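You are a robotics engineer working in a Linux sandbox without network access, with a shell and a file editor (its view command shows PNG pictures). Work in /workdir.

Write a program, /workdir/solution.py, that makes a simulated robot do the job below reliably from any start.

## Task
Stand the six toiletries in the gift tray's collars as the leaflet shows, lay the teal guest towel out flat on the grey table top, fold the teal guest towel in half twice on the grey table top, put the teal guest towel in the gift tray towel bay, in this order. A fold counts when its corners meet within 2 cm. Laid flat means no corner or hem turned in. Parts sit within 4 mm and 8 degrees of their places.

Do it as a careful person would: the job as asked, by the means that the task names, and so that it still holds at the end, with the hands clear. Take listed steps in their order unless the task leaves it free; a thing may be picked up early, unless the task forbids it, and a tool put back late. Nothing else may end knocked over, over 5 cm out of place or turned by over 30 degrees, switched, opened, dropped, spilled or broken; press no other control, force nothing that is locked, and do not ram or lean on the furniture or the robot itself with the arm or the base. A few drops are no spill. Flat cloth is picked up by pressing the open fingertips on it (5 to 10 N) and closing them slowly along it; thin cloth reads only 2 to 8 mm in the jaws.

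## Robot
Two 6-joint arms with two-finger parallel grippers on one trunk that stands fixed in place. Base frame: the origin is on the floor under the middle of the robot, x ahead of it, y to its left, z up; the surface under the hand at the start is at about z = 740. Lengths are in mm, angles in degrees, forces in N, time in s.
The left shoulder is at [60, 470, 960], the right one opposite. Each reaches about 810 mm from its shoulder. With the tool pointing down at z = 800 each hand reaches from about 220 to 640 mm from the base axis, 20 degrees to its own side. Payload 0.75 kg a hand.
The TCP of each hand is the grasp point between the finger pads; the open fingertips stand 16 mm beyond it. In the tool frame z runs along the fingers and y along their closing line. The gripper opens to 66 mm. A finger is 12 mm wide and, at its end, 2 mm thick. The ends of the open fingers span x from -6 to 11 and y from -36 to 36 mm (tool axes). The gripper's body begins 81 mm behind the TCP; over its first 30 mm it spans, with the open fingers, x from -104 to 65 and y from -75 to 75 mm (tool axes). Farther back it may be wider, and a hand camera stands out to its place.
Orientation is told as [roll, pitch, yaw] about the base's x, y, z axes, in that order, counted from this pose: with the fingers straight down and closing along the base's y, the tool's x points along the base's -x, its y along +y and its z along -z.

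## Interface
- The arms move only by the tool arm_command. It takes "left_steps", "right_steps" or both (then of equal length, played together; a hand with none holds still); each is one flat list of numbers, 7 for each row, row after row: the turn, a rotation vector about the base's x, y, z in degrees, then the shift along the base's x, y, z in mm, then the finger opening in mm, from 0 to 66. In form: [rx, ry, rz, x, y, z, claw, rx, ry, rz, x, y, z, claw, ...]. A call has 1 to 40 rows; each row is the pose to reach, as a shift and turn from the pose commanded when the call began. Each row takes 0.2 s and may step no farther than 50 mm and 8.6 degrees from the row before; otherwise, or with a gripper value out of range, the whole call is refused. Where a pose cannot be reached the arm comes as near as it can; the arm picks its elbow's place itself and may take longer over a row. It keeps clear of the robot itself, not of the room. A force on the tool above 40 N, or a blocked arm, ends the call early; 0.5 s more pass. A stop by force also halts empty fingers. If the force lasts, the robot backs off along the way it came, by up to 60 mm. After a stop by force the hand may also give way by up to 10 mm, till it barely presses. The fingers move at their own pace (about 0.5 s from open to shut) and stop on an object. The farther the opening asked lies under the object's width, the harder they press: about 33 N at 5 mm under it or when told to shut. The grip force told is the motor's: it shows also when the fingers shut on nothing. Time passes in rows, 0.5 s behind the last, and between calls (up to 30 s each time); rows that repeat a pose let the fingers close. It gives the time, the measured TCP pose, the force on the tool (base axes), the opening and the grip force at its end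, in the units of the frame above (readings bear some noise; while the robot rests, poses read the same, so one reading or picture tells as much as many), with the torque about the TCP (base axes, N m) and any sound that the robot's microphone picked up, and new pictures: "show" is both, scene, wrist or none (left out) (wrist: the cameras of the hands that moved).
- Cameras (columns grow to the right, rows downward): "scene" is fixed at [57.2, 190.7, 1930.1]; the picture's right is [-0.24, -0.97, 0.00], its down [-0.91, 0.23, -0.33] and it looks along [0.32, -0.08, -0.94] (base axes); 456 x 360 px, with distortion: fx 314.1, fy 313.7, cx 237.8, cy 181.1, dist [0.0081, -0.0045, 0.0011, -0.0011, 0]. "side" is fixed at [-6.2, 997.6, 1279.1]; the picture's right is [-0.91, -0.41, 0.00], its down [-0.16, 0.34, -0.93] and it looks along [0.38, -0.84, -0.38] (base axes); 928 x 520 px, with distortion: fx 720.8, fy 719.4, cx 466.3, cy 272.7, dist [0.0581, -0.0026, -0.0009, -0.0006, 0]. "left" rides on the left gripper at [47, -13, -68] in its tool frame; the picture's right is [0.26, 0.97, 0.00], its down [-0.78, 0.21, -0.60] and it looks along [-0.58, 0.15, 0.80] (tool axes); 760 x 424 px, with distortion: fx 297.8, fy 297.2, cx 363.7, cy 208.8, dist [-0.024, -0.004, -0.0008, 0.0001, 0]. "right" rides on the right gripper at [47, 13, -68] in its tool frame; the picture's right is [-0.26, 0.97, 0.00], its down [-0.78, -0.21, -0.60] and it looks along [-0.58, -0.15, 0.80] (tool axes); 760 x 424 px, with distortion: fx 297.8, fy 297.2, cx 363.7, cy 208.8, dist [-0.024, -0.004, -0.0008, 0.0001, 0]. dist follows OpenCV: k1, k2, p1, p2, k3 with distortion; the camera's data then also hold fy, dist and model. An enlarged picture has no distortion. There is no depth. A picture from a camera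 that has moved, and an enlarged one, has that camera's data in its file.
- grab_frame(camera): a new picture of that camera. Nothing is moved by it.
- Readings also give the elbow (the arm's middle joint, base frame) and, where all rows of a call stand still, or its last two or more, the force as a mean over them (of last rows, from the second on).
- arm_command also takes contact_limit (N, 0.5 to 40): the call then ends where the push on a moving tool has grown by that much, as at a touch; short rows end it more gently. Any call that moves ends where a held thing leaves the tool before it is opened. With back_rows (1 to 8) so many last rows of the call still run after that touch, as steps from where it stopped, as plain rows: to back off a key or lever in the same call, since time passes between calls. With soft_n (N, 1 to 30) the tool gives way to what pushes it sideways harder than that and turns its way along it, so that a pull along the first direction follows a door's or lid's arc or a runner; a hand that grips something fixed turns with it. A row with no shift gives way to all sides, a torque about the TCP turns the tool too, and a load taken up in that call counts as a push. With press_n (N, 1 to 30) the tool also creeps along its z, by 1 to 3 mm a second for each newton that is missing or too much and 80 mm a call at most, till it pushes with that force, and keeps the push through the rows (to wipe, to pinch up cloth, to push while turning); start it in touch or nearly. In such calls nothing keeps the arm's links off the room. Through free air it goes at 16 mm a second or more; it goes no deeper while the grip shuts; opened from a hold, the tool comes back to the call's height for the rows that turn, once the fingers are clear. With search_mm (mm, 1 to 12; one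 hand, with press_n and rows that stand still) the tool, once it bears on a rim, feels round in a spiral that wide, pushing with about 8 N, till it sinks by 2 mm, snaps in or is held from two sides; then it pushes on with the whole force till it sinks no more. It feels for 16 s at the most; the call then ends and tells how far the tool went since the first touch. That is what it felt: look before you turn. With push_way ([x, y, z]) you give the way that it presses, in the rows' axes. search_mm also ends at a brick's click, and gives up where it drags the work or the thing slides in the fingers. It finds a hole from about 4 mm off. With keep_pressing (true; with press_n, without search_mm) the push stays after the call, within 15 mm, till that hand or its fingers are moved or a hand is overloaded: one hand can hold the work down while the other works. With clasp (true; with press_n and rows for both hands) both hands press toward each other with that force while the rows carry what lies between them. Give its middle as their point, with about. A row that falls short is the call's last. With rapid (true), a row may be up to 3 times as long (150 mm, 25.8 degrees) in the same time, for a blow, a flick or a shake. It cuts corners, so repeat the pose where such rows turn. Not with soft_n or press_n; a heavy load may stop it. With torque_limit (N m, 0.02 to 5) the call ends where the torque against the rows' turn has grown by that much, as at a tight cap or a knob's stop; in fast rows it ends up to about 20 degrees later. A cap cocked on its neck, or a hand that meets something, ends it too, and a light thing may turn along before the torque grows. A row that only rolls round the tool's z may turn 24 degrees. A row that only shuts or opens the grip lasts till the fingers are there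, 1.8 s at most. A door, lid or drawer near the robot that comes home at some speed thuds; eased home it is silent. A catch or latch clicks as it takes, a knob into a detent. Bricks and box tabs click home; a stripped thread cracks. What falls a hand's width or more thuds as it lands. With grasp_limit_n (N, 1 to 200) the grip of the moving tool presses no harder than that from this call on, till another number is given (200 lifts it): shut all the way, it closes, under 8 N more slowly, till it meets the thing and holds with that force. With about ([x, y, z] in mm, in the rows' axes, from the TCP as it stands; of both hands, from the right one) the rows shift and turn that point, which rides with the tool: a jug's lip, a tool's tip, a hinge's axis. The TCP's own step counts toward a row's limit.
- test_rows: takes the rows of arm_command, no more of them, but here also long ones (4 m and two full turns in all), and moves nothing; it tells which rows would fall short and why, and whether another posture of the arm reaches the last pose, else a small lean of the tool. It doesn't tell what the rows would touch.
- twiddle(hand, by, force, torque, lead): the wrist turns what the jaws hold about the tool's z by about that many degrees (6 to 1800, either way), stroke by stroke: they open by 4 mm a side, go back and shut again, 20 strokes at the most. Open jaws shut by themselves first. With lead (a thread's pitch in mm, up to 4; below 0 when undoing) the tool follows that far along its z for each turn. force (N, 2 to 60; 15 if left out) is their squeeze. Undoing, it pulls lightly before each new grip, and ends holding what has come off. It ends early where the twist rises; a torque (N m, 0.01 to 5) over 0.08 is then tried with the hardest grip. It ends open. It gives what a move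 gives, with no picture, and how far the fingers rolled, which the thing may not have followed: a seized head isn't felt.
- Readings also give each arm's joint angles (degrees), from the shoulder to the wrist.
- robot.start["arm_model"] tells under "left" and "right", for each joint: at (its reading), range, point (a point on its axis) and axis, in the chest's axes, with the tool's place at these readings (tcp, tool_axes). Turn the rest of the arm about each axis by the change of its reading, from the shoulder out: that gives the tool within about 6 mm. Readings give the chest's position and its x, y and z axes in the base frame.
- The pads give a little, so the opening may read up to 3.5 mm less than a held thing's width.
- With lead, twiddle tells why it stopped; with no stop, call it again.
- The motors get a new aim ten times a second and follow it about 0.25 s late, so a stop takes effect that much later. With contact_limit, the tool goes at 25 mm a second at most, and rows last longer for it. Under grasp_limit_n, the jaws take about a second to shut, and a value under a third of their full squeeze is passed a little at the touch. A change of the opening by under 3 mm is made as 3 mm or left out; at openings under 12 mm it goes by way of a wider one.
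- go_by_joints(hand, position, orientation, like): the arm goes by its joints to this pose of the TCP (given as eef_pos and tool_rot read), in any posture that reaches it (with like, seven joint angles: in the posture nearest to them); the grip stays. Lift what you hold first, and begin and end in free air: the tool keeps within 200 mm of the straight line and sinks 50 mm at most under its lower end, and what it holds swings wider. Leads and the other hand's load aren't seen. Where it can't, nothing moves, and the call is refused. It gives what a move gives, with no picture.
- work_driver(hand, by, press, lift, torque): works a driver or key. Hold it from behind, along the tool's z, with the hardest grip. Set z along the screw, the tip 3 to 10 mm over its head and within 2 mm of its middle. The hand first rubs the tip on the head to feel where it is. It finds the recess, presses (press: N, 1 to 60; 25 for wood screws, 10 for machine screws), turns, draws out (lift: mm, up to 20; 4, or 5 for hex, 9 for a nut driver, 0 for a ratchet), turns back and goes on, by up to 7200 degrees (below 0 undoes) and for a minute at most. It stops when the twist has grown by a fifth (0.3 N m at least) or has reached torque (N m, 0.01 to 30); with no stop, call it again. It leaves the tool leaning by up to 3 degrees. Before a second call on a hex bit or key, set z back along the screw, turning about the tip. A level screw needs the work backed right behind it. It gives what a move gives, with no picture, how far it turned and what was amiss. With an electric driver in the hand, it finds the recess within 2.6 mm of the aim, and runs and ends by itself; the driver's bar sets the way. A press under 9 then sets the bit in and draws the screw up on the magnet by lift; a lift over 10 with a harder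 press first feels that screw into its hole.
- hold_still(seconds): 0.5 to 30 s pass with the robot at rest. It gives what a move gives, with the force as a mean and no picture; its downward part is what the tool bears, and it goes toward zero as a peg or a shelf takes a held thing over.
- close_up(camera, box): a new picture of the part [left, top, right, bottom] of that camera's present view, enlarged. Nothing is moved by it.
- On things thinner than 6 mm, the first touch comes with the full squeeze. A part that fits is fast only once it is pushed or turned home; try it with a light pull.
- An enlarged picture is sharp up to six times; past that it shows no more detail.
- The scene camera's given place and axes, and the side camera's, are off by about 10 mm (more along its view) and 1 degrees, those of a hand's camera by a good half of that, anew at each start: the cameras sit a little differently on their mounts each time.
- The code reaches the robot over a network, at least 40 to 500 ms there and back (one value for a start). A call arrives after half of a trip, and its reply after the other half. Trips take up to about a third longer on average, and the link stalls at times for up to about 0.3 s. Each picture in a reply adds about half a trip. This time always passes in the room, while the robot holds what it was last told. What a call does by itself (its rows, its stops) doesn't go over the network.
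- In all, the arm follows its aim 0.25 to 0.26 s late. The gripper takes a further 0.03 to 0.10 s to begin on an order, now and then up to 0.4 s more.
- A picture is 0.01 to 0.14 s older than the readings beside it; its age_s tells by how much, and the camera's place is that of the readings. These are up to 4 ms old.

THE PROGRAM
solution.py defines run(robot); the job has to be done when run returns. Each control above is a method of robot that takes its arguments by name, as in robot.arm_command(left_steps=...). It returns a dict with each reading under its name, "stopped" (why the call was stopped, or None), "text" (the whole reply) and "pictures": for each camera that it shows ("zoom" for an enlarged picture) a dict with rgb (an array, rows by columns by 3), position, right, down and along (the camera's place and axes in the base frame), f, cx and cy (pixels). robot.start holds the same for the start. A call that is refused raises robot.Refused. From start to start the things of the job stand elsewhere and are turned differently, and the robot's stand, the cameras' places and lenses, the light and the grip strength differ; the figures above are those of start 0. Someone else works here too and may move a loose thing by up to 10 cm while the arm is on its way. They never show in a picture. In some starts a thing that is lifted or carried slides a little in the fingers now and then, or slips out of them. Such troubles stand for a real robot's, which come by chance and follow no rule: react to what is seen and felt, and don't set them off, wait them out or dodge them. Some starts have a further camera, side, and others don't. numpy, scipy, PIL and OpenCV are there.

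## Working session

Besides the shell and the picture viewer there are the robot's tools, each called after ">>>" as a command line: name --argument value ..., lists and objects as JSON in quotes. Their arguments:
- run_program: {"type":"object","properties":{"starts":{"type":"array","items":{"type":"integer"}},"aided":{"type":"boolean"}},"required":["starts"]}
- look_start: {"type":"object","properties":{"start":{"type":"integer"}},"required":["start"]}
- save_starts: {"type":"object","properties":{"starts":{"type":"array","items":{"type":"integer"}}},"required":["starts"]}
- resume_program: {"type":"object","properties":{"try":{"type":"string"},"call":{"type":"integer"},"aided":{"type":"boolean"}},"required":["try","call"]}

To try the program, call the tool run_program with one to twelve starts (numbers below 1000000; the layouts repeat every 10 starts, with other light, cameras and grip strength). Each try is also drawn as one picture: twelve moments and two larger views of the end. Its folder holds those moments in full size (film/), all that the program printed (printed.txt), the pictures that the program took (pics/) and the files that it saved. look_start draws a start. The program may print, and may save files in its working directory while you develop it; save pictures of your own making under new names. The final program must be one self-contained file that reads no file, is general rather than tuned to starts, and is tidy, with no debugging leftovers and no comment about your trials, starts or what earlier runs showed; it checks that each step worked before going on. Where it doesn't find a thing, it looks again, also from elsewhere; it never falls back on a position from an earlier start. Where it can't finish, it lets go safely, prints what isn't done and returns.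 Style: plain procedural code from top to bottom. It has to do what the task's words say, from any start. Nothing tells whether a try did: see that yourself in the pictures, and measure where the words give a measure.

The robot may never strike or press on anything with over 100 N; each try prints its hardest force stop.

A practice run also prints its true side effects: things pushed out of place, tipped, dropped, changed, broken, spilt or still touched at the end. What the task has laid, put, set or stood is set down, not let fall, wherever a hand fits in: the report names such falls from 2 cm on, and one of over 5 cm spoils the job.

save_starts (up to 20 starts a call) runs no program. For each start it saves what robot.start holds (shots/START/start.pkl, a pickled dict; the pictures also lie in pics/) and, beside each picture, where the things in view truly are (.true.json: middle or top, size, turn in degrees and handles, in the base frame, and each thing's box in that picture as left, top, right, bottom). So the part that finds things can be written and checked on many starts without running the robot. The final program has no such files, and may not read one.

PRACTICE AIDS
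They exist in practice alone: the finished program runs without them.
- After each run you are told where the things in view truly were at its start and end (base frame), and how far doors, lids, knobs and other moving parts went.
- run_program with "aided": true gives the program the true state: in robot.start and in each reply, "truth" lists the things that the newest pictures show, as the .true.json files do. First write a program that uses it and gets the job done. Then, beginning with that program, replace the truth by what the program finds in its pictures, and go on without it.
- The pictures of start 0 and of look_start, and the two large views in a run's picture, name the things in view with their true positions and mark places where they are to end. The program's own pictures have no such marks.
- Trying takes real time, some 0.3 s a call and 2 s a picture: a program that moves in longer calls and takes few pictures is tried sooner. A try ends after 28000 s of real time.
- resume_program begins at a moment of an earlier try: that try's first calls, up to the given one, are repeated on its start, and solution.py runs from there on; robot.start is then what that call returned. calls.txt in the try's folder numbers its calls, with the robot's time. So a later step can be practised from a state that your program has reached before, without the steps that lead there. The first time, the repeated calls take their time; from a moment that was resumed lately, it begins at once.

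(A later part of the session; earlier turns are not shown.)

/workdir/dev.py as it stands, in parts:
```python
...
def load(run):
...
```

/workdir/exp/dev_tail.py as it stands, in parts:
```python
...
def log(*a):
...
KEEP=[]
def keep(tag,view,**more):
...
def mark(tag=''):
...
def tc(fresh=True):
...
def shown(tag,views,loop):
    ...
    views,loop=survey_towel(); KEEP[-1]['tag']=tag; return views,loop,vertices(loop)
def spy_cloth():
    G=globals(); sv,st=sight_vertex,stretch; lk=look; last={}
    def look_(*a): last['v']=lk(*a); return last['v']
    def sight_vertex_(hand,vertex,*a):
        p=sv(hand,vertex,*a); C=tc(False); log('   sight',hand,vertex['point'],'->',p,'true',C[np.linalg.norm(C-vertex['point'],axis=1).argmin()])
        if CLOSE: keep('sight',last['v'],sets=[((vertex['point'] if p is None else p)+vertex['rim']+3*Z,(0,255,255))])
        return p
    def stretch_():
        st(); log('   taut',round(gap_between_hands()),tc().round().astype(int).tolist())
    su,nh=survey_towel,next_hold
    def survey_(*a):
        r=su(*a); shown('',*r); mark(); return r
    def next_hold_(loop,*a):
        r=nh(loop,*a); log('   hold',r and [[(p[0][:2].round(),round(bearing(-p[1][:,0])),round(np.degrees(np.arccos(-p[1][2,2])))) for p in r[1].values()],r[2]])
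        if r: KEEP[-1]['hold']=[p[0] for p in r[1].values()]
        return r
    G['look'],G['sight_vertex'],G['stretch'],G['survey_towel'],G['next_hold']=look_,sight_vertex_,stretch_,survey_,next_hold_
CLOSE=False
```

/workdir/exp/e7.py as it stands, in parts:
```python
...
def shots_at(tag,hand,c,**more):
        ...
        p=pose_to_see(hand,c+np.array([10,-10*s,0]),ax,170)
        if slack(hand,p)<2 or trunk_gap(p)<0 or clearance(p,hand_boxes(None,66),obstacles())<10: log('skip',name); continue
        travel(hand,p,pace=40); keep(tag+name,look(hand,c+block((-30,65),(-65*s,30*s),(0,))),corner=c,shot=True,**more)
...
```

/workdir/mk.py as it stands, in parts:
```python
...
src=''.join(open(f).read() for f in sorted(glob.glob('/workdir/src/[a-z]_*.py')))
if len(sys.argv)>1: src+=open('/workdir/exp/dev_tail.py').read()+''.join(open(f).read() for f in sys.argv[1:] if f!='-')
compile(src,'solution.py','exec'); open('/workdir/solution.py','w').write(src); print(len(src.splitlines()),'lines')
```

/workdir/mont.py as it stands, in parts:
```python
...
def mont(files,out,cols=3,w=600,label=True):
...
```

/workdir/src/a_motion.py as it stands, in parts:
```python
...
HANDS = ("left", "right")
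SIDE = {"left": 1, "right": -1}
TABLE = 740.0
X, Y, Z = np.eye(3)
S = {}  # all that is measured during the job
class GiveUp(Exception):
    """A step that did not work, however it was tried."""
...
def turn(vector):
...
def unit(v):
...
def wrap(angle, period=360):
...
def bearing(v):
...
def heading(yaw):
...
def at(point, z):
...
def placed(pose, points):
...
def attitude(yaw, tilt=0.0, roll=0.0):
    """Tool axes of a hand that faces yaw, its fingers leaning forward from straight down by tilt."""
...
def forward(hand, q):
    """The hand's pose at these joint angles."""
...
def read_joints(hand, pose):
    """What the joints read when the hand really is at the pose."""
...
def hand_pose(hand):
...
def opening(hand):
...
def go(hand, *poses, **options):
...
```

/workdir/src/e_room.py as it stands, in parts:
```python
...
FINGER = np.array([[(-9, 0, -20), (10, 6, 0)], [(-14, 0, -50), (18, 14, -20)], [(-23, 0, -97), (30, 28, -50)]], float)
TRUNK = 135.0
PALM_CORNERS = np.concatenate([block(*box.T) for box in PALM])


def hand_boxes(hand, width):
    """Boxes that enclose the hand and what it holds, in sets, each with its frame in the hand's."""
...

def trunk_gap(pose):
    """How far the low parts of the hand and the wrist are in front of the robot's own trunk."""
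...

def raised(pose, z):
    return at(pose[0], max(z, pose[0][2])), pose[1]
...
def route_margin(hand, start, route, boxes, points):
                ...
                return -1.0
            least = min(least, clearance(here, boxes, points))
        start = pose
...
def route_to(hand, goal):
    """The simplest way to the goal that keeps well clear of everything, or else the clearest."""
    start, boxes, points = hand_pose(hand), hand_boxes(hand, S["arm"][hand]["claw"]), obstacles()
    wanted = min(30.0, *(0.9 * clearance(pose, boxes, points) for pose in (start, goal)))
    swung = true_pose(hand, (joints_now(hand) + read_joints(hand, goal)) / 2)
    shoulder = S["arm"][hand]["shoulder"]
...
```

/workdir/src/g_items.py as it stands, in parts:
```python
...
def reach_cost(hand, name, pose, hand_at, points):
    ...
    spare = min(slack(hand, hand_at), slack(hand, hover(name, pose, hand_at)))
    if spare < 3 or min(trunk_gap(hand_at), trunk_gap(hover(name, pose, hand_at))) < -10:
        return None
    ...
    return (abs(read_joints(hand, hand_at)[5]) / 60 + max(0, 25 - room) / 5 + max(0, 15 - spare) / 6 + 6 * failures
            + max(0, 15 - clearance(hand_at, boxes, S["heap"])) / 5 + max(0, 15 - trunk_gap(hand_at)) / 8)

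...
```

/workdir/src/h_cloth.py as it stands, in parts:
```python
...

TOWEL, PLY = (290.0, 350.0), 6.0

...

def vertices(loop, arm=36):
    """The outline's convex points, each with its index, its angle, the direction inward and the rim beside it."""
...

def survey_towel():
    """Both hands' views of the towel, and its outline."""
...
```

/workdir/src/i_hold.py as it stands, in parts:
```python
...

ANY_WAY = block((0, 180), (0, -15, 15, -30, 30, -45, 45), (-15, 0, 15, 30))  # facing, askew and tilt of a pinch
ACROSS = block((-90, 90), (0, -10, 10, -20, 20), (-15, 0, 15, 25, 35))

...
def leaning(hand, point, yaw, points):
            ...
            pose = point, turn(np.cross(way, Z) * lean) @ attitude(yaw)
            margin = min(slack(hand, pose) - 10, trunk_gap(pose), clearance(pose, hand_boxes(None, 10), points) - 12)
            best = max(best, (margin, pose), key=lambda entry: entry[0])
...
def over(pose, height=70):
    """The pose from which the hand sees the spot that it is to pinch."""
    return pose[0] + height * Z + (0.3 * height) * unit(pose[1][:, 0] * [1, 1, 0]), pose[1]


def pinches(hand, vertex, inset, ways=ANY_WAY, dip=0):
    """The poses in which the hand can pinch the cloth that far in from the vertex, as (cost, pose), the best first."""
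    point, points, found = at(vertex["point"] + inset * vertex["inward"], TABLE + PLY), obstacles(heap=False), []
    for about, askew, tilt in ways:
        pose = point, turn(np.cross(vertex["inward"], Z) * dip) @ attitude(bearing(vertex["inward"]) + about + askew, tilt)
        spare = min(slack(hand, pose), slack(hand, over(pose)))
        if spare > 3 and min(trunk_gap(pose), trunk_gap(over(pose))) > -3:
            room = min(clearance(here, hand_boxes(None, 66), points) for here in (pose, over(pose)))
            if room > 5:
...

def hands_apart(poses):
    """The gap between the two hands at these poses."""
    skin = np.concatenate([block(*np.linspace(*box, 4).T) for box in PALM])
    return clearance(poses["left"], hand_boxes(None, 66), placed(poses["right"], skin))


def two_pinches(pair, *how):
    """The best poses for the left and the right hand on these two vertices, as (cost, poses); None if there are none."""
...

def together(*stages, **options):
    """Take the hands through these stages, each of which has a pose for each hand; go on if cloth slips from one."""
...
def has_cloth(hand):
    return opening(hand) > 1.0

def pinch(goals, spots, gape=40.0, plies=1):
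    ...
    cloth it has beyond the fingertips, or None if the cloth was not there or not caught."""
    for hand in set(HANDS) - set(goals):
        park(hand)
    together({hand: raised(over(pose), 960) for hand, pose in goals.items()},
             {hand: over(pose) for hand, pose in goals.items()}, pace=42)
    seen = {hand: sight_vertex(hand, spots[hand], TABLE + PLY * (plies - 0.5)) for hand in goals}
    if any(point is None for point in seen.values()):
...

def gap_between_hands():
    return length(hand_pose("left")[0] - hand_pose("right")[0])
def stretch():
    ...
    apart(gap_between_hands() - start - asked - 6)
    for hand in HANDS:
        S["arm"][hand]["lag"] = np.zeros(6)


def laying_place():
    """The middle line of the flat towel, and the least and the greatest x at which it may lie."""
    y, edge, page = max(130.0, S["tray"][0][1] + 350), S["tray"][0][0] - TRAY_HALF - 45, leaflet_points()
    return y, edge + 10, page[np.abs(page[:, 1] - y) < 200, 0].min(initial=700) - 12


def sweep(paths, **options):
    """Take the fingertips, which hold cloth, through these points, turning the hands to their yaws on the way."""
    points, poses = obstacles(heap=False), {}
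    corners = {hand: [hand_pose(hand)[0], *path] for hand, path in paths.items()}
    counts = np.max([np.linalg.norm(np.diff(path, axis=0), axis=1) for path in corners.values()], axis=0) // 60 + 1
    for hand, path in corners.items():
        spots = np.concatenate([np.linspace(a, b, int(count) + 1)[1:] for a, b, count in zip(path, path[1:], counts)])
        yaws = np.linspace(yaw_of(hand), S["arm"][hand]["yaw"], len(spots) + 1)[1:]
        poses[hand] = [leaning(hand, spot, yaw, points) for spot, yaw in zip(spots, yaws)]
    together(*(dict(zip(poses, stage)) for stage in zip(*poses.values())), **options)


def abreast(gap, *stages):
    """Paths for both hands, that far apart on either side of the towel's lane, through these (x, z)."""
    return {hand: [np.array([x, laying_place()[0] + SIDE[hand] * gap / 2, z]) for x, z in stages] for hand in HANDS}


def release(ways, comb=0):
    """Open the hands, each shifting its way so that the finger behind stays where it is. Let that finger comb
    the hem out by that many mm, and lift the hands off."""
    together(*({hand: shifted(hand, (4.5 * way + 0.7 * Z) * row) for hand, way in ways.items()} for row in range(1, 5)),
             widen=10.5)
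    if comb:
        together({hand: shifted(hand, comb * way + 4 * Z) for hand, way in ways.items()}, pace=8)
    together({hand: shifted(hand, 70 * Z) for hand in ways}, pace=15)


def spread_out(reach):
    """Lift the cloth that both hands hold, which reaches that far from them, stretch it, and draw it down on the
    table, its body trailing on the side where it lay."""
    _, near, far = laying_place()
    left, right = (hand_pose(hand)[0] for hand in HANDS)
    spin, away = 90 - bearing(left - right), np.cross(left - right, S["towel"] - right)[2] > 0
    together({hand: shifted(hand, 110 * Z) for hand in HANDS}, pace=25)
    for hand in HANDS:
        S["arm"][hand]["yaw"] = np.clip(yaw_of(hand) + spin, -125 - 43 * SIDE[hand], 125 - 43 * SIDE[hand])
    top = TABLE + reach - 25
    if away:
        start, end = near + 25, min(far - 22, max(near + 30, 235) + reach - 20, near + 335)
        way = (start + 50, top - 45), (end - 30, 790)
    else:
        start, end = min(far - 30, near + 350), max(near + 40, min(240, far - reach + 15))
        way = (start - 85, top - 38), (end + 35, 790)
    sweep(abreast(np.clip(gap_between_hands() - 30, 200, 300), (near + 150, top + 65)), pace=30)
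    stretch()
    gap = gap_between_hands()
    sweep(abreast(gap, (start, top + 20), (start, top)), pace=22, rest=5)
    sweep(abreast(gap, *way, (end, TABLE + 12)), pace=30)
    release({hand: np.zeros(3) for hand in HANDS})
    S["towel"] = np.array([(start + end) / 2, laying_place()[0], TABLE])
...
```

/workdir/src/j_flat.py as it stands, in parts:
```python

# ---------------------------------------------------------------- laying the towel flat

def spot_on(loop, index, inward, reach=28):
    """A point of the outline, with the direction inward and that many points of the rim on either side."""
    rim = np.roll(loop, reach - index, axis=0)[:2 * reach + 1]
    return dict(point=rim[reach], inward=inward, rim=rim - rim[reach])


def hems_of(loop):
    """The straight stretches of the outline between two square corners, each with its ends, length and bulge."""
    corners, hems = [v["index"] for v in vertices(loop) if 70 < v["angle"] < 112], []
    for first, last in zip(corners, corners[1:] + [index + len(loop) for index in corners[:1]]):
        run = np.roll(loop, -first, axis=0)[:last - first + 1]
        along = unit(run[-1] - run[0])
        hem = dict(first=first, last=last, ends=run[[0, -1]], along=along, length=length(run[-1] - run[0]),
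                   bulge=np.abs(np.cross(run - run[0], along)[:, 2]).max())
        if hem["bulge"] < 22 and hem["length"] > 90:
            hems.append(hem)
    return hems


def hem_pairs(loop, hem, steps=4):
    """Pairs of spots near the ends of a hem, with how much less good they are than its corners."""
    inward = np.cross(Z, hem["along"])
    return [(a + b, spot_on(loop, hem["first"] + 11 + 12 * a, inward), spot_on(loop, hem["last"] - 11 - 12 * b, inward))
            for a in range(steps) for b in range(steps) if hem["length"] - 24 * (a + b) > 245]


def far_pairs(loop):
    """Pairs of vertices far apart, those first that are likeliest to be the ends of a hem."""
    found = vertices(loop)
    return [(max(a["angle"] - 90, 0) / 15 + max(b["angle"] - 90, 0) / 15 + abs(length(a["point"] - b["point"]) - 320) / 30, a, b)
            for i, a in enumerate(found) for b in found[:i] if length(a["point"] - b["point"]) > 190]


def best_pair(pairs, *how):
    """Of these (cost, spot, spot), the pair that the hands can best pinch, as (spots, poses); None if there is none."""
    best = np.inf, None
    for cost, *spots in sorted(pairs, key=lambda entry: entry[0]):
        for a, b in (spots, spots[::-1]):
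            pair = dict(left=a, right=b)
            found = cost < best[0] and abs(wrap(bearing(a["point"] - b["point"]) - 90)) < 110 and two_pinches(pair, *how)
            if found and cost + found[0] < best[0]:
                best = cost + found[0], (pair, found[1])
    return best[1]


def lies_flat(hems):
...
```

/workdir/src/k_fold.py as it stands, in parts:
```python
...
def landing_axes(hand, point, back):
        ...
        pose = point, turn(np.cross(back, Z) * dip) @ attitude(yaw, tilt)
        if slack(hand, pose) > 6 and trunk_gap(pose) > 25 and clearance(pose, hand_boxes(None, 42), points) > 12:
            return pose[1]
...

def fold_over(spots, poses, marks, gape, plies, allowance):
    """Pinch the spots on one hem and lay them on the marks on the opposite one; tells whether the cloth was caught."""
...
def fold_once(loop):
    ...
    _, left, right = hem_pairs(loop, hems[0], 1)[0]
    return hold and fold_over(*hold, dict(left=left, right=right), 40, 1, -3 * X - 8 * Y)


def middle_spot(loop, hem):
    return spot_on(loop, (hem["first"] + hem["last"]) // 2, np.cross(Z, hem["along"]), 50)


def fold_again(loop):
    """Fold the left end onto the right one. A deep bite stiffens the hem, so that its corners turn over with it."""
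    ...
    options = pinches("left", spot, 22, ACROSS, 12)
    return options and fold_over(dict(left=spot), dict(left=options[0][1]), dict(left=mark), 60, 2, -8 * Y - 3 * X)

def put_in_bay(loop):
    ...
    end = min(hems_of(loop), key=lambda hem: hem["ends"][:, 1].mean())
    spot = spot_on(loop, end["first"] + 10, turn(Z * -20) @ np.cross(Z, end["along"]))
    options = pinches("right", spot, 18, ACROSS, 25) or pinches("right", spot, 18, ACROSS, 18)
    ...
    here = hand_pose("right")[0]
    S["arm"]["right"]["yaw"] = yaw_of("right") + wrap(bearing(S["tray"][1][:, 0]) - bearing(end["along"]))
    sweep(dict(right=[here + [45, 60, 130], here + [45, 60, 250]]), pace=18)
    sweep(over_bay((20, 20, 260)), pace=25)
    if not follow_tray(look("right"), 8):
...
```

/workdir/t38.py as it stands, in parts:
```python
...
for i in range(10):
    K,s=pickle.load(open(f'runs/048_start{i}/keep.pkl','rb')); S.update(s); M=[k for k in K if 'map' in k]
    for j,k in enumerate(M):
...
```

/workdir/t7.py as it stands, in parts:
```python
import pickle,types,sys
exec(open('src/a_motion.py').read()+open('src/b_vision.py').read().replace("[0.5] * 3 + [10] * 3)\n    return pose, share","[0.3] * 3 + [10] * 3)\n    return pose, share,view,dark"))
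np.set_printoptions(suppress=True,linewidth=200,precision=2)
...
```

```bash
cd /workdir; cp -r src v/src_048; cat > t41.py <<'E'
from sub import *
f='src/e_room.py'
sub(f,'''TRUNK = 135.0
PALM_CORNERS = np.concatenate([block(*box.T) for box in PALM])
''','''PALM_CORNERS = np.concatenate([block(*box.T) for box in PALM])
PALM_SKIN = np.concatenate([block(*np.linspace(*box, 4).T) for box in PALM])
HAND_CORE = np.array([[x, side * y, z] for x, y, z in ((0, 22, -25), (0, 42, -115), (-35, 35, -195)) for side in (-1, 1)])
''')
cut(f,'def trunk_gap','def raised','''def other_hand(hand):
    return placed(hand_pose(OTHER[hand]), PALM_SKIN)


def trunk_gap(hand, pose):
    """How much nearer the hand may come to the robot's own trunk, in front of it or above it."""
    core, palm = placed(forward(hand, read_joints(hand, pose)), HAND_CORE), placed(pose, PALM_CORNERS)
    return min(np.maximum(core[:, 0] - 218, core[:, 2] - 900).min(), np.maximum(palm[:, 0] - 135, palm[:, 2] - 960).min())


''')
sub(f,"least = min(least, clearance(here, boxes, points))","least = min(least, clearance(here, boxes, points), trunk_gap(hand, here) + 30)")
sub(f,'''    start, boxes, points = hand_pose(hand), hand_boxes(hand, S["arm"][hand]["claw"]), obstacles()
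    wanted = min(30.0, *(0.9 * clearance(pose, boxes, points) for pose in (start, goal)))
''','''    start, boxes, points = hand_pose(hand), hand_boxes(hand, S["arm"][hand]["claw"]), np.r_[obstacles(), other_hand(hand)]
    wanted = min(30.0, *(0.9 * min(clearance(pose, boxes, points), trunk_gap(hand, pose) + 30) for pose in (start, goal)))
''')
sub('src/a_motion.py','''SIDE = {"left": 1, "right": -1}
''','''SIDE = {"left": 1, "right": -1}
OTHER = {"left": "right", "right": "left"}
''')
f='src/g_items.py'
sub(f,"min(trunk_gap(hand_at), trunk_gap(hover(name, pose, hand_at))) < -10","min(trunk_gap(hand, hand_at), trunk_gap(hand, hover(name, pose, hand_at))) < -10")
sub(f,"15 - trunk_gap(hand_at)","15 - trunk_gap(hand, hand_at)")
sub('src/k_fold.py',"trunk_gap(pose) > 25","trunk_gap(hand, pose) > 10")
sub('exp/dev_tail.py',"trunk_gap(p)<0","trunk_gap(hand,p)<0")

f='src/h_cloth.py'
sub(f,'TOWEL, PLY = (290.0, 350.0), 6.0','TOWEL, PLY = (293.0, 352.0), 6.0')
cut(f,'def vertices','def survey_towel','''def area_of(loop):
    """The share of the whole towel's area that the outline holds."""
    return cv2.contourArea(loop[:, :2].astype(np.float32)) / np.prod(TOWEL)


def spot_on(loop, point, inward, reach=28):
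    """The outline's spot nearest to the point, with the direction inward and that many points of the rim either side."""
    rim = np.roll(loop, reach - np.linalg.norm(loop - point, axis=1).argmin(), axis=0)[:2 * reach + 1]
    return dict(point=rim[reach], inward=inward, rim=rim - rim[reach])


def vertices(loop, bluntest=150):
    """The outline's convex spots, each also with its index and its angle."""
    ahead, behind = (np.roll(loop, shift, axis=0) - loop for shift in (-18, 18))
    angles = np.degrees(np.arctan2(np.cross(ahead, behind)[:, 2], np.sum(ahead * behind, 1))) % 360
    least = np.min([np.roll(angles, shift) for shift in range(-12, 13)], axis=0)
    return [dict(spot_on(loop, loop[i], unit(unit(ahead[i]) + unit(behind[i]))), index=i, angle=angles[i])
            for i in np.flatnonzero((angles == least) & (angles < bluntest))]


def hems_of(loop, bluntest=112):
    """The straight stretches of the outline between two corners, each with its ends, direction, length and bulge."""
    corners, hems = [vertex["index"] for vertex in vertices(loop, bluntest)], []
    for first, last in zip(corners, corners[1:] + [index + len(loop) for index in corners[:1]]):
        run = np.roll(loop, -first, axis=0)[:last - first + 1]
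        along = unit(run[-1] - run[0])
        hem = dict(ends=run[[0, -1]], middle=run[len(run) // 2], along=along, inward=np.cross(Z, along),
                   length=length(run[-1] - run[0]), bulge=np.abs(np.cross(run - run[0], along)[:, 2]).max())
        if hem["bulge"] < 22 and hem["length"] > 90:
            hems.append(hem)
    return hems


def shade(views, points, across):
    """How much darker the points are than the cloth on either side of them, as is a ply's edge that faces a camera."""
    darker = []
    for view in views:
        green = np.where(behind_fingers(view), np.nan, view["rgb"][..., 1]).astype(np.float32)
        before, here, behind = (sample(green, project(view, points + offset * across)) for offset in (-9, 0, 9))
        darker.append(np.nan_to_num(1 - here / (np.minimum(before, behind) + 1)))
    return np.max(darker, axis=0)


def stand_off(middle):
    """Open both hands and take them high up on either side of the point, looking at it."""
    for hand in HANDS:
        S["arm"][hand]["claw"] = 66.0
    move({hand: [raised(hand_pose(hand), 880)] for hand in HANDS}, pace=42)
    for hand in HANDS if middle[1] > 0 else HANDS[::-1]:
        y = np.clip(middle[1], -120, 150) + SIDE[hand] * 290
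        travel(hand, (np.array([np.clip(middle[0] - 60, 290, 330), y, 1130]), attitude(-SIDE[hand] * 88, 10)), pace=42)


''')

f='src/i_hold.py'
sub(f,"trunk_gap(pose), clearance","trunk_gap(hand, pose) - 5, clearance")
sub(f,'''    point, points, found = at(vertex["point"] + inset * vertex["inward"], TABLE + PLY), obstacles(heap=False), []
''','''    point, found = at(vertex["point"] + inset * vertex["inward"], TABLE + PLY), []
    points = np.r_[obstacles(heap=False), other_hand(hand)]
''')
sub(f,'''        if spare > 3 and min(trunk_gap(pose), trunk_gap(over(pose))) > -3:
''','''        if spare > 4 and min(trunk_gap(hand, pose), trunk_gap(hand, over(pose))) > 0:
''')
sub(f,"block((0, 180), (0, -15, 15, -30, 30, -45, 45), (-15, 0, 15, 30))","block((0, 180), (0, -15, 15, -30, 30, -45, 45), (-30, -15, 0, 15, 30, 42))")
sub(f,"(-15, 0, 15, 25, 35))","(-15, 0, 15, 25, 35, 45))")
sub(f,'''    return pose[0] + height * Z + (0.3 * height) * unit(pose[1][:, 0] * [1, 1, 0]), pose[1]
''','''    return pose[0] + height * Z + (0.2 * height) * unit(pose[1][:, 0] * [1, 1, 0]), pose[1]
''')
cut(f,'def hands_apart','def two_pinches','''def hands_apart(poses):
    """The gap between the two hands at these poses."""
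    return clearance(poses["left"], hand_boxes(None, 66), placed(poses["right"], PALM_SKIN))


''')
sub(f,'''def together(''','''def best_pair(pairs, *how):
    """Of these (cost, spot, spot), the pair that the hands can best pinch, as (poses, spots); None if there is none."""
    best = np.inf, None
    for cost, *spots in sorted(pairs, key=lambda entry: entry[0]):
        pair = dict(zip(HANDS, sorted(spots, key=lambda spot: -spot["point"][1])))
        found = cost < best[0] and two_pinches(pair, *how)
        if found and cost + found[0] < best[0]:
            best = cost + found[0], (found[1], pair)
    return best[1]


def together(''')
sub(f,"    return opening(hand) > 1.0","    return S[\"arm\"][hand][\"claw\"] == 0 and opening(hand) > 1.0")
sub(f,'''    for hand in set(HANDS) - set(goals):
        park(hand)
    together({hand: raised(over(pose), 960) for hand, pose in goals.items()},
             {hand: over(pose) for hand, pose in goals.items()}, pace=42)
''','''    for hand in HANDS:
        if hand not in goals and not has_cloth(hand):
            park(hand)
    try:
        for hand, pose in goals.items():
            travel(hand, over(pose), pace=42)
    except GiveUp:
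        return None
''')
cut(f,'def gap_between_hands','def release','''def laying_place():
    """The flat towel's lane and the x of its near hem, between the table's edge and the leaflet."""
    edge, page = S["tray"][0][0] - TRAY_HALF - 45, leaflet_points()
    y = 130 - 0.5 * max(edge - 225, 0)
    far = page[np.abs(page[:, 1] - y) < 200, 0].min(initial=700) - 12
    return y, max(min(far - TOWEL[0] - 5, 235), edge + 22)


def sweep(paths, spin=0.0, **options):
    """Take the fingertips, which hold cloth, through these points, and turn the hands by spin as far as they can."""
    points, poses = obstacles(heap=False), {}
    corners = {hand: [hand_pose(hand)[0], *path] for hand, path in paths.items()}
    counts = np.max([np.linalg.norm(np.diff(path, axis=0), axis=1) for path in corners.values()], axis=0) // 60 + 1
    for hand, path in corners.items():
        spots = np.concatenate([np.linspace(a, b, int(count) + 1)[1:] for a, b, count in zip(path, path[1:], counts)])
        ahead = facing(hand, path[-1])
        yaws = np.linspace(yaw_of(hand), np.clip(yaw_of(hand) + spin, ahead - 145, ahead + 145), len(spots) + 1)[1:]
        poses[hand] = [leaning(hand, spot, yaw, points) for spot, yaw in zip(spots, yaws)]
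    together(*(dict(zip(poses, stage)) for stage in zip(*poses.values())), **options)


''')
cut(f,'def spread_out',None,'''def abreast(gap, *stages):
    """Paths for both hands, that far apart on either side of the towel's lane, through these (x, height)."""
    return {hand: [np.array([x, laying_place()[0] + SIDE[hand] * gap / 2, TABLE + height]) for x, height in stages]
            for hand in HANDS}


def lift_abreast(gap, height):
    """Lift the cloth that both hands hold over the lane, turning them about their middle; tells whether both kept it."""
    left, right = (hand_pose(hand)[0] + 110 * Z for hand in HANDS)
    (y, near), middle, span = laying_place(), (left + right) / 2, left - right
    spin, shift = 90 - bearing(span), np.array([near + 110, y, TABLE + height]) - middle
    change = gap * heading(bearing(span)) - span
    sweep({hand: [middle + share * shift + SIDE[hand] * turn(Z * spin * share) @ (span + share * change) / 2
                  for share in (0, 0.25, 0.5, 0.75, 1)] for hand in HANDS}, spin, pace=26)
    return all(has_cloth(hand) for hand in HANDS)


def spread_out(gap, away):
    """Lift the cloth that both hands hold and draw it down on the table, away from the robot or toward it.
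    Tells whether both hands kept it to the end."""
    y, near = laying_place()
    if away:
        start, end = near - 5, near + 278
        way = (start + 50, 220), (end - 30, 50)
    else:
        start, end = near + 285, near + 32
        way = (start - 85, 227), (end + 35, 50)
    if not lift_abreast(gap - 12, 360):
        return False
    sweep(abreast(gap, (start, 300), (start, 268)), pace=22, rest=5)
    if not all(has_cloth(hand) for hand in HANDS):
        return False
    sweep(abreast(gap, *way, (end, 12)), pace=30)
    release({hand: np.zeros(3) for hand in HANDS})
    S.update(towel=np.array([near + 150, y, TABLE]), laid=end)
    return True
''')

open('src/j_flat.py','w').write('''

# ---------------------------------------------------------------- laying the towel flat

def hang(hand):
    """Lift the towel by the spot that the hand holds until it hangs free before the other hand's camera;
    gives how far it reaches down."""
    here, other = hand_pose(hand)[0], OTHER[hand]
    top = np.array([laying_place()[1] + 100, 60 - 60 * SIDE[hand], TABLE + 480])
    S["arm"][other]["claw"] = 66.0
    travel(other, (at(top - 330 * SIDE[hand] * Y, TABLE + 210), attitude(90 * SIDE[hand], 15)), pace=42)
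    sweep({hand: [at(here, max(here[2], TABLE + 130)), at((here + top) / 2, TABLE + 440), top]}, pace=26, rest=5)
    view, S["towel"] = look(other), at(top, TABLE)
    depths = np.arange(230.0, 476, 3)
    plane = hand_pose(hand)[0] + block(np.arange(-110, 111, 3), (0,), -depths).reshape(-1, len(depths), 3)
    widths = (sample(tint(view["rgb"], TEAL, 2.0), project(view, plane)) > 0.035).sum(0)
    return depths[widths > 1].max(initial=230)


def lay_tail(hand, reach):
    """Lower the hanging towel to the hand's side, so that its lowest corner trails on the table."""
    top, aside = hand_pose(hand)[0], SIDE[hand] * Y
    sweep({hand: [at(top, TABLE + reach + 25), at(top + 120 * aside, TABLE + reach - 30),
                  at(top + 250 * aside, TABLE + max(reach - 150, 110))]}, pace=24)


def take_tail(hand):
    """Pinch the tip of the tail that lies before the hand; tells whether it was caught."""
    cloth = towel_map([look(hand)], TABLE + PLY / 2, 2.0)
    tips = vertices(outline_of(cloth, MAP_LOW, 2.0), 165) if cloth.sum() > 500 else []
    for tip in sorted(tips, key=lambda tip: tip["angle"] / 4 - SIDE[hand] * tip["point"][1])[:1]:
        for _, pose in pinches(hand, tip, 18)[:1]:
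            return bool(pinch({hand: pose}, {hand: tip}))
    return False


def spread_diagonal(hand):
    """Pass the towel from hand to hand, each taking the corner that hangs lowest, until they hold two
    opposite corners; then spread it, doubled along that diagonal."""
    for turn_number in range(6):
        reach = hang(hand)
        if not has_cloth(hand):
            return
        lay_tail(hand, reach)
        if not has_cloth(hand) or not take_tail(OTHER[hand]):
            continue
        if reach < 405 - 10 * turn_number:
            lift_abreast(min(reach - 50, 250), 400)
        elif spread_out(reach - 35, True):
            return
        hand = OTHER[hand] if has_cloth(OTHER[hand]) else hand
    put_down(hand)


def put_down(hand):
    """Lower what the hand holds of the towel to the table, and let go."""
    y, near = laying_place()
    S["towel"] = np.array([near + 130, y - 50, TABLE])
    sweep({hand: [at(S["towel"], max(hand_pose(hand)[0][2], TABLE + 150)), S["towel"] + 45 * Z]}, pace=20)
    release({hand: np.zeros(3)})


def take_anywhere(loop):
    """Pinch the towel at the sharpest vertex that a hand can reach, or farther in where it may lie in plies."""
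    inset = 42 if len(hems_of(loop)) > 2 and area_of(loop) < 0.6 else S["dice"].uniform(20, 30)
    options = [(cost + vertex["angle"] / 15 + S["dice"].uniform(0, 2), hand, vertex, pose)
               for vertex in vertices(loop, 165) for hand in HANDS for cost, pose in pinches(hand, vertex, inset)[:1]]
    for _, hand, vertex, pose in sorted(options, key=lambda option: option[0])[:1]:
        pinch({hand: pose}, {hand: vertex})


def upper_hem(views, loop):
    """Where the towel lies doubled along a diagonal, a pair of spots on the long hem of the upper ply. That hem
    shows as a dark line from one end of the diagonal across the lower ply."""
    gaps = np.linalg.norm(loop[:, None] - loop, axis=2)
    tips, polygon = loop[list(np.unravel_index(gaps.argmax(), gaps.shape))], loop[:, :2].astype(np.float32)
    if gaps.max() < 400:
        return []
    ways, lines = np.arange(60.0, 356, 5), []
    for end, far_end in (tips, tips[::-1]):
        side = np.sign(np.cross(far_end - end, loop.mean(0) - end)[2])
        for angle, offset, _ in block(np.arange(24, 54), np.arange(-30, 19, 3), (0,)):
            along = heading(bearing(far_end - end) + side * angle)
            inward = -side * np.cross(Z, along)
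            lines.append((at(end + offset * inward, TABLE + 1.5 * PLY), along, inward))
    starts, alongs, inwards = (np.array(part)[:, None] for part in zip(*lines))
    points = starts + alongs * ways[:, None]
    depth = np.array([cv2.pointPolygonTest(polygon, (x, y), True) for x, y in points[:, ::4, :2].reshape(-1, 2)])
    depth = np.repeat(depth.reshape(len(lines), -1), 4, axis=1)[:, :len(ways)]
    dark = np.clip(shade(views, points, inwards), 0, 0.15)
    best = np.argmax((dark * (depth > 12)).sum(1))
    start, along, inward = lines[best]
    last = ways[(dark[best] > 0.03) & (depth[best] > -6)].max(initial=0)
    spots = []
    for way in (55, last - 28):
        point = at(start + way * along, TABLE)
        spot = spot_on(loop, point, inward, 36)
        spots.append(dict(spot, point=point, rim=spot["rim"] + spot["point"] - point))
    return [(0, *spots)] if last > 260 else []


def hem_pairs(loop, hem, steps=3):
    """Pairs of spots near the ends of a hem, with how much less good they are than its corners."""
    return [(a + b, spot_on(loop, hem["ends"][0] + (22 + 24 * a) * hem["along"], hem["inward"]),
             spot_on(loop, hem["ends"][1] - (22 + 24 * b) * hem["along"], hem["inward"]))
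            for a in range(steps) for b in range(steps) if hem["length"] - 24 * (a + b) > 245]


def long_hems(loop):
    """Pairs of spots on the long hems that run across; the hem that was held last is the likeliest to be turned in."""
    return [(cost + abs(TOWEL[1] - hem["length"]) / 15 + hem["bulge"] / 8 + 2 * (abs(hem["middle"][0] - S["laid"]) < 80), a, b)
            for hem in hems_of(loop, 150) for cost, a, b in hem_pairs(loop, hem)
            if abs(hem["along"][1]) > 0.5 and np.ptp(loop @ hem["along"]) > TOWEL[1] - 28]


def lies_flat(hems):
    """Whether the outline is that of the whole towel, and where and how the folds need it."""
    y, near = laying_place()
    sizes = [hem["length"] - TOWEL[int(abs(hem["along"][1]) > 0.97)] for hem in hems]
    corners = np.array([hem["ends"][0] for hem in hems])
    return (len(hems) == 4 and max(np.abs(sizes)) < 14 and max(hem["bulge"] for hem in hems) < 12
            and corners[:, 0].min() > near - 22 and abs(corners[:, 1].mean() - y) < 45)


def lay_flat():
    """Spread the towel again and again until it lies flat; gives its outline."""
    passes = 0
    for _ in range(20):
        views, loop = survey_towel()
        if lies_flat(hems_of(loop)):
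            return loop
        pairs = long_hems(loop) if area_of(loop) > 0.68 else upper_hem(views, loop)
        hold = passes < 5 and best_pair(pairs, 18)
        passes = passes + 1 if hold else 0
        if not hold:
            take_anywhere(loop)
        elif pinch(*hold):
            spread_out(length(hand_pose("left")[0] - hand_pose("right")[0]), hold[1]["left"]["inward"][0] < 0)
        for hand in [hand for hand in HANDS if has_cloth(hand)][:1]:
            spread_diagonal(hand)
            passes = 0
    raise GiveUp("the towel does not come to lie flat")
''')
f='src/k_fold.py'
sub(f,'def fold_over(spots, poses,','def fold_over(poses, spots,')
sub(f,"fold_over(*hold, dict(left=left, right=right), 40, 1, -3 * X - 8 * Y)","fold_over(*hold, dict(left=left, right=right), 40, 1, np.zeros(3))")
cut(f,'def middle_spot','def fold_again','''def middle_spot(loop, hem):
    return spot_on(loop, hem["middle"], hem["inward"], 50)


''')
sub(f,"fold_over(dict(left=spot), dict(left=options[0][1]), dict(left=mark), 60, 2, -8 * Y - 3 * X)","fold_over(dict(left=options[0][1]), dict(left=spot), dict(left=mark), 60, 2, 3 * X - 11 * Y)")
sub(f,'''spot_on(loop, end["first"] + 10, turn(Z * -20) @ np.cross(Z, end["along"]))''','''spot_on(loop, end["ends"][0] + 20 * end["along"], turn(Z * -20) @ end["inward"])''')
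sub(f,'''    S["arm"]["right"]["yaw"] = yaw_of("right") + wrap(bearing(S["tray"][1][:, 0]) - bearing(end["along"]))
    sweep(dict(right=[here + [45, 60, 130], here + [45, 60, 250]]), pace=18)
''','''    spin = wrap(bearing(S["tray"][1][:, 0]) - bearing(end["along"]))
    sweep(dict(right=[here + [45, 60, 130], here + [45, 60, 250]]), spin, pace=18)
''')
f='exp/dev_tail.py'
cut(f,'def spy_cloth','CLOSE=False','''def spy_cloth():
    G=globals(); sv=sight_vertex; lk=look; last={}; S.setdefault('laid',0)
    def look_(*a): last['v']=lk(*a); return last['v']
    def sight_vertex_(hand,vertex,*a):
        p=sv(hand,vertex,*a); C=tc(False); log('   sight',hand,vertex['point'],'->',p,'true',C[np.linalg.norm(C-vertex['point'],axis=1).argmin()])
        if CLOSE: keep('sight',last['v'],sets=[((vertex['point'] if p is None else p)+vertex['rim']+3*Z,(0,255,255))])
        return p
    su,pn,hg,tt,la=survey_towel,pinch,hang,take_tail,lift_abreast
    def survey_(*a):
        r=su(*a); shown('',*r); mark(); return r
    def pinch_0(goals,*a):
        log('   hold',[(h[0],p[0][:2].round().tolist(),round(bearing(-p[1][:,0])),round(np.degrees(np.arccos(-p[1][2,2])))) for h,p in goals.items()])
        if KEEP and 'map' in KEEP[-1] and 'hold' not in KEEP[-1]: KEEP[-1]['hold']=[p[0] for p in goals.values()]; KEEP[-1]['who']=[h[0].upper() for h in goals]
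        return pn(goals,*a)
    def hang_(hand):
        r=hg(hand); C=tc(False); p=hand_pose(hand)[0]; keep('hang %d'%r,last['v'])
        log('   hang',hand,r,'true',round(p[2]-C[:,2].min()),'from corners',np.linalg.norm(C-p,axis=1).round(),opening(hand)); return r
    def take_tail_(hand):
        v=lk(hand); keep('tail',v); return tt(hand)
    def lift_(*a):
        r=la(*a); C=tc(); log('   lifted',a,r,[np.linalg.norm(C-hand_pose(h)[0],axis=1).round().tolist() for h in HANDS]); return r
    G['look'],G['sight_vertex'],G['survey_towel'],G['pinch'],G['hang'],G['take_tail'],G['lift_abreast']=look_,sight_vertex_,survey_,pinch_0,hang_,take_tail_,lift_
''')
E
python3 t41.py; cat > t42.py <<'E'
exec(open('dev.py').read())
ims=[]
for i in range(10):
    K,s=pickle.load(open(f'runs/048_start{i}/keep.pkl','rb')); S.update(s); M=[k for k in K if 'map' in k]
    for j,k in enumerate(M):
        C=k['C'][:,:2]; d=np.linalg.norm(C[:,None]-C,axis=2)
        if max(d[0,2],d[1,3])>440 and min(d[0,2],d[1,3])<150 and not (j and np.abs(M[j-1]['C']-k['C']).max()<25):
            mid=C.mean(0); gs=[]
            for v in k['views']:
                v['rgb']=v['u8'].astype(np.float32)
                m=np.nan_to_num(from_above(v,v['rgb'],mid-[160,260],mid+[160,260],TABLE+6,1.2))
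                g=m[...,1]; med=np.median(g[tint(m,TEAL)>0.05]); gs.append(np.where(g>5,np.clip(128+(g-med)/med*400,0,255),255))
            t=time.time(); P=upper_hem(k['views'],k['loop']); t=time.time()-t
            im=cv2.cvtColor(np.ascontiguousarray(np.min(gs,0).astype(np.uint8)[::-1,::-1]),cv2.COLOR_GRAY2BGR); px=lambda c:(int((mid[1]+260-c[1])/1.2),int((mid[0]+160-c[0])/1.2))
            cv2.putText(im,f'{i}:{j} {area_of(k["loop"]):.2f} {t:.1f}s',(5,24),0,.7,(0,0,255),2)
            for p in k['loop'][::2]: cv2.circle(im,px(p),0,(0,255,255),-1)
            for n,c in enumerate(C): cv2.circle(im,px(c),3,(0,0,255),-1)
            for _,a,b in P:
                cv2.line(im,px(a['point']),px(b['point']),(255,128,0),1)
                for q in (a,b): cv2.circle(im,px(q['point']+18*q['inward']),5,(0,255,0),2)
            ims.append(im)
mont(ims,'v/a.png',5,390)
E
python3 t42.py
```

```text
Traceback (most recent call last):
  File "/workdir/t41.py", line 34, in <module>
    sub('exp/dev_tail.py',"trunk_gap(p)<0","trunk_gap(hand,p)<0")
    ~~~^^^^^^^^^^^^^^^^^^^^^^^^^^^^^^^^^^^^^^^^^^^^^^^^^^^^^^^^^^
  File "/workdir/sub.py", line 2, in sub
    s=open(f).read(); assert s.count(a)==1,(f,a,s.count(a)); open(f,'w').write(s.replace(a,b))
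                             ^^^^^^^^^^^^^
AssertionError: ('exp/dev_tail.py', 'trunk_gap(p)<0', 0)
Traceback (most recent call last):
  File "/workdir/t42.py", line 13, in <module>
    t=time.time(); P=upper_hem(k['views'],k['loop']); t=time.time()-t
                     ^^^^^^^^^
NameError: name 'upper_hem' is not defined
```

```bash
cd /workdir; cp v/src_048/*.py src/; sed -i "s#sub('exp/dev_tail.py',\"trunk_gap(p)<0\"#sub('exp/e7.py',\"trunk_gap(p)<0\"#" t41.py; grep -c "trunk_gap(p)<0" exp/e7.py; python3 t41.py && python3 t42.py
```

```text
1
```

View /workdir/v/a.png

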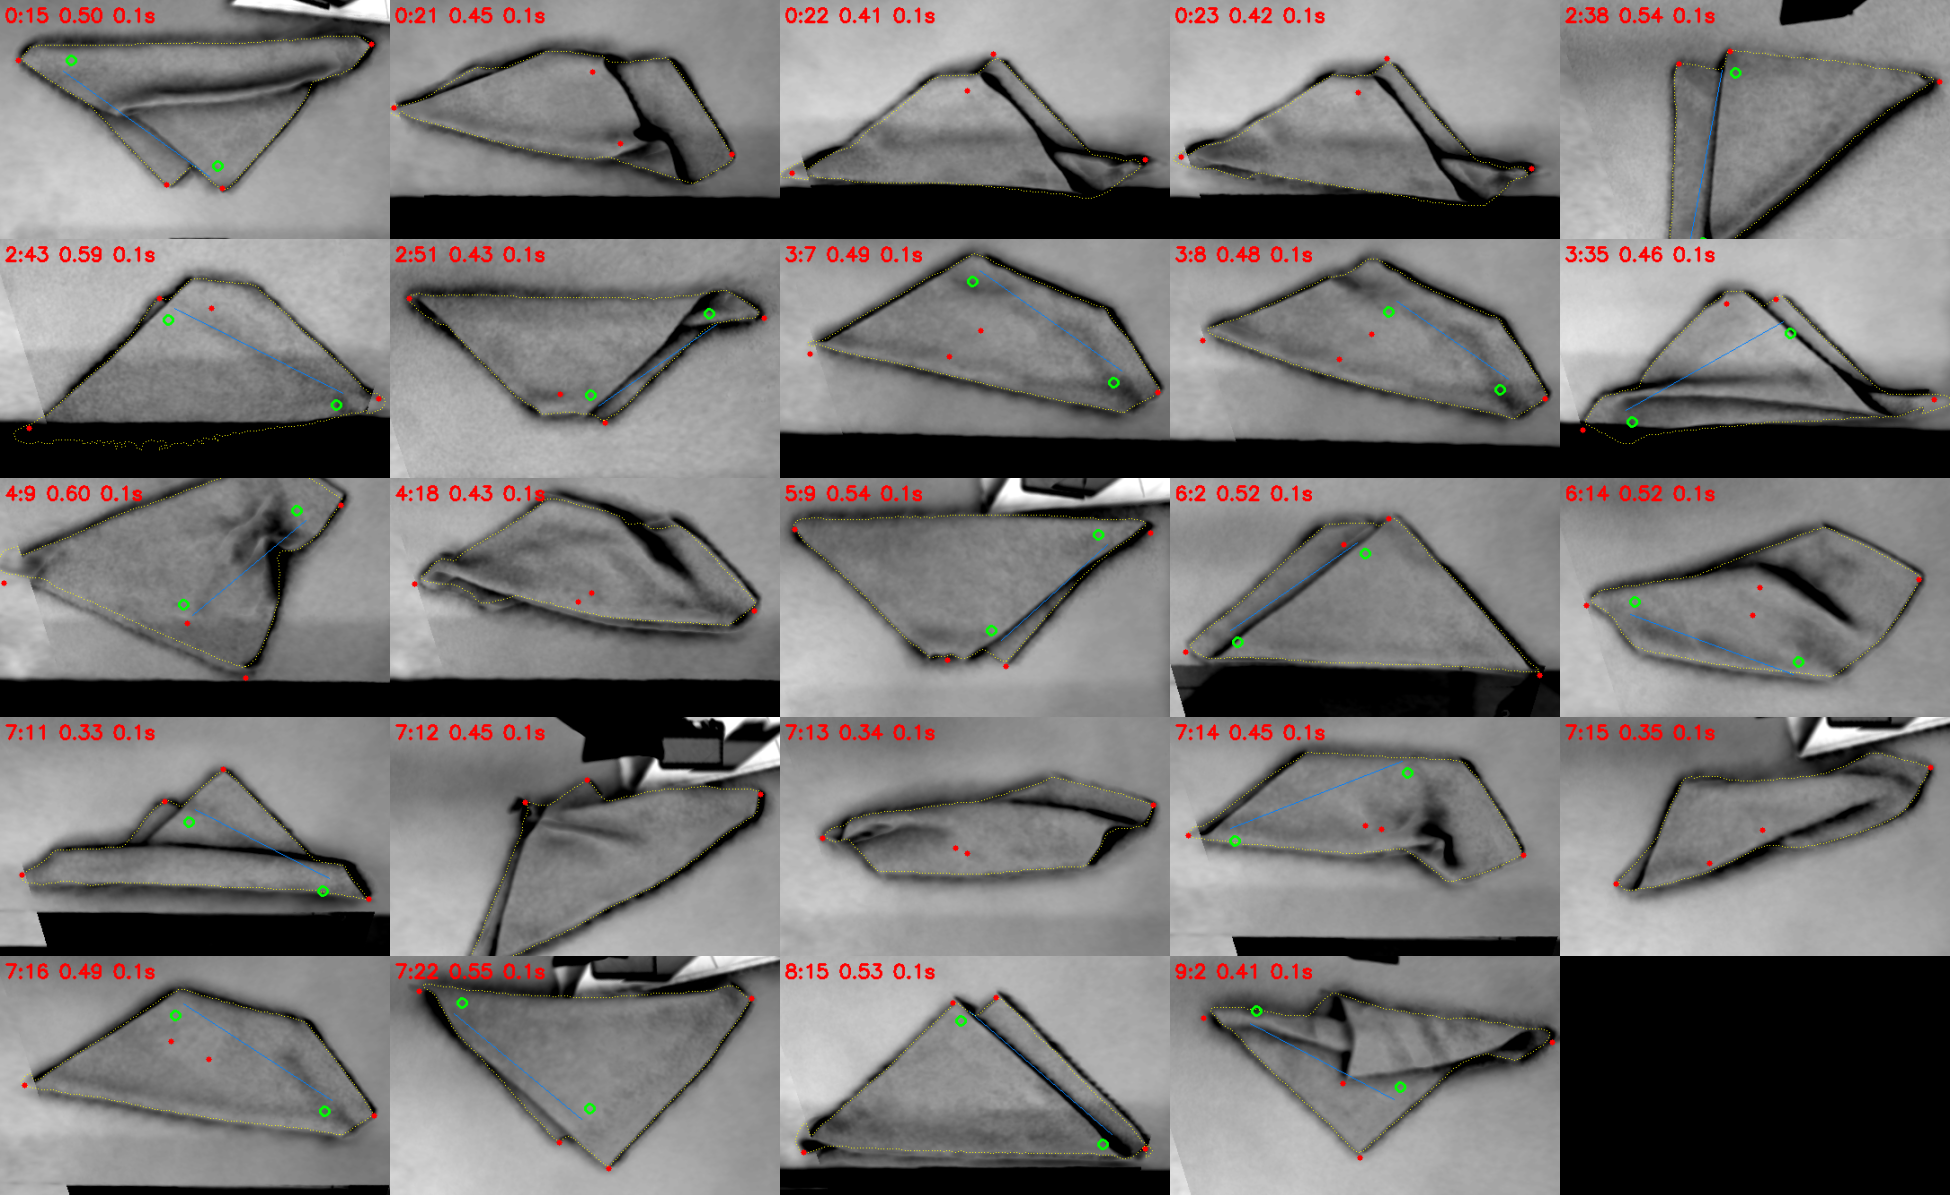

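```bash
cd /workdir; cat > t41.py <<'E'
from sub import *
f='src/h_cloth.py'
cut(f,'def shade','def stand_off','''def shade(views, points, inward):
    """How much darker it is just outside the points than just inside them, as at a ply's edge that faces a camera."""
    darker = []
    for view in views:
        green = np.where(behind_fingers(view), np.nan, view["rgb"][..., 1]).astype(np.float32)
        outside, inside = (sample(green, project(view, points + offset * inward)) for offset in (-3, 6))
        darker.append(np.nan_to_num(1 - outside / (inside + 1)))
    return np.max(darker, axis=0)


''')
f='src/j_flat.py'
sub(f,'''    dark = np.clip(shade(views, points, inwards), 0, 0.15)
    best = np.argmax((dark * (depth > 12)).sum(1))
    start, along, inward = lines[best]
    last = ways[(dark[best] > 0.03) & (depth[best] > -6)].max(initial=0)
''','''    dark = np.clip(shade(views, points, inwards) - 0.08, 0, 0.12) * np.where(depth > 14, 1, 0.3 * (depth > -8))
    best = dark.sum(1).argmax()
    start, along, inward = lines[best]
    last = ways[dark[best] > 0].max(initial=0)
''')
sub(f,"np.arange(-30, 19, 3)","np.arange(-21, 40, 3)")
sub(f,"np.arange(24, 54)","np.arange(28, 58)")
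sub(f,"for way in (55, last - 28):","for way in (max(55, ways[(dark[best] > 0) & (depth[best] > -8)].min(initial=0) - 10), last - 25):")
sub(f,"if last > 260 else []","if length(spots[0][\"point\"] - spots[1][\"point\"]) > 170 else []")
sub(f,'''    passes = 0
    for _ in range(20):''','''    passes, doubled = 0, False
    for _ in range(20):''')
sub(f,"else upper_hem(views, loop)\n","else upper_hem(views, loop) if doubled else []\n")
sub(f,'''[0] < 0)
''','''[0] < 0)
            doubled = False
''')
sub(f,'''            passes = 0
    raise''','''            passes, doubled = 0, True
    raise''')
E
python3 t41.py; python3 t42.py
```

```text
(no output)
```

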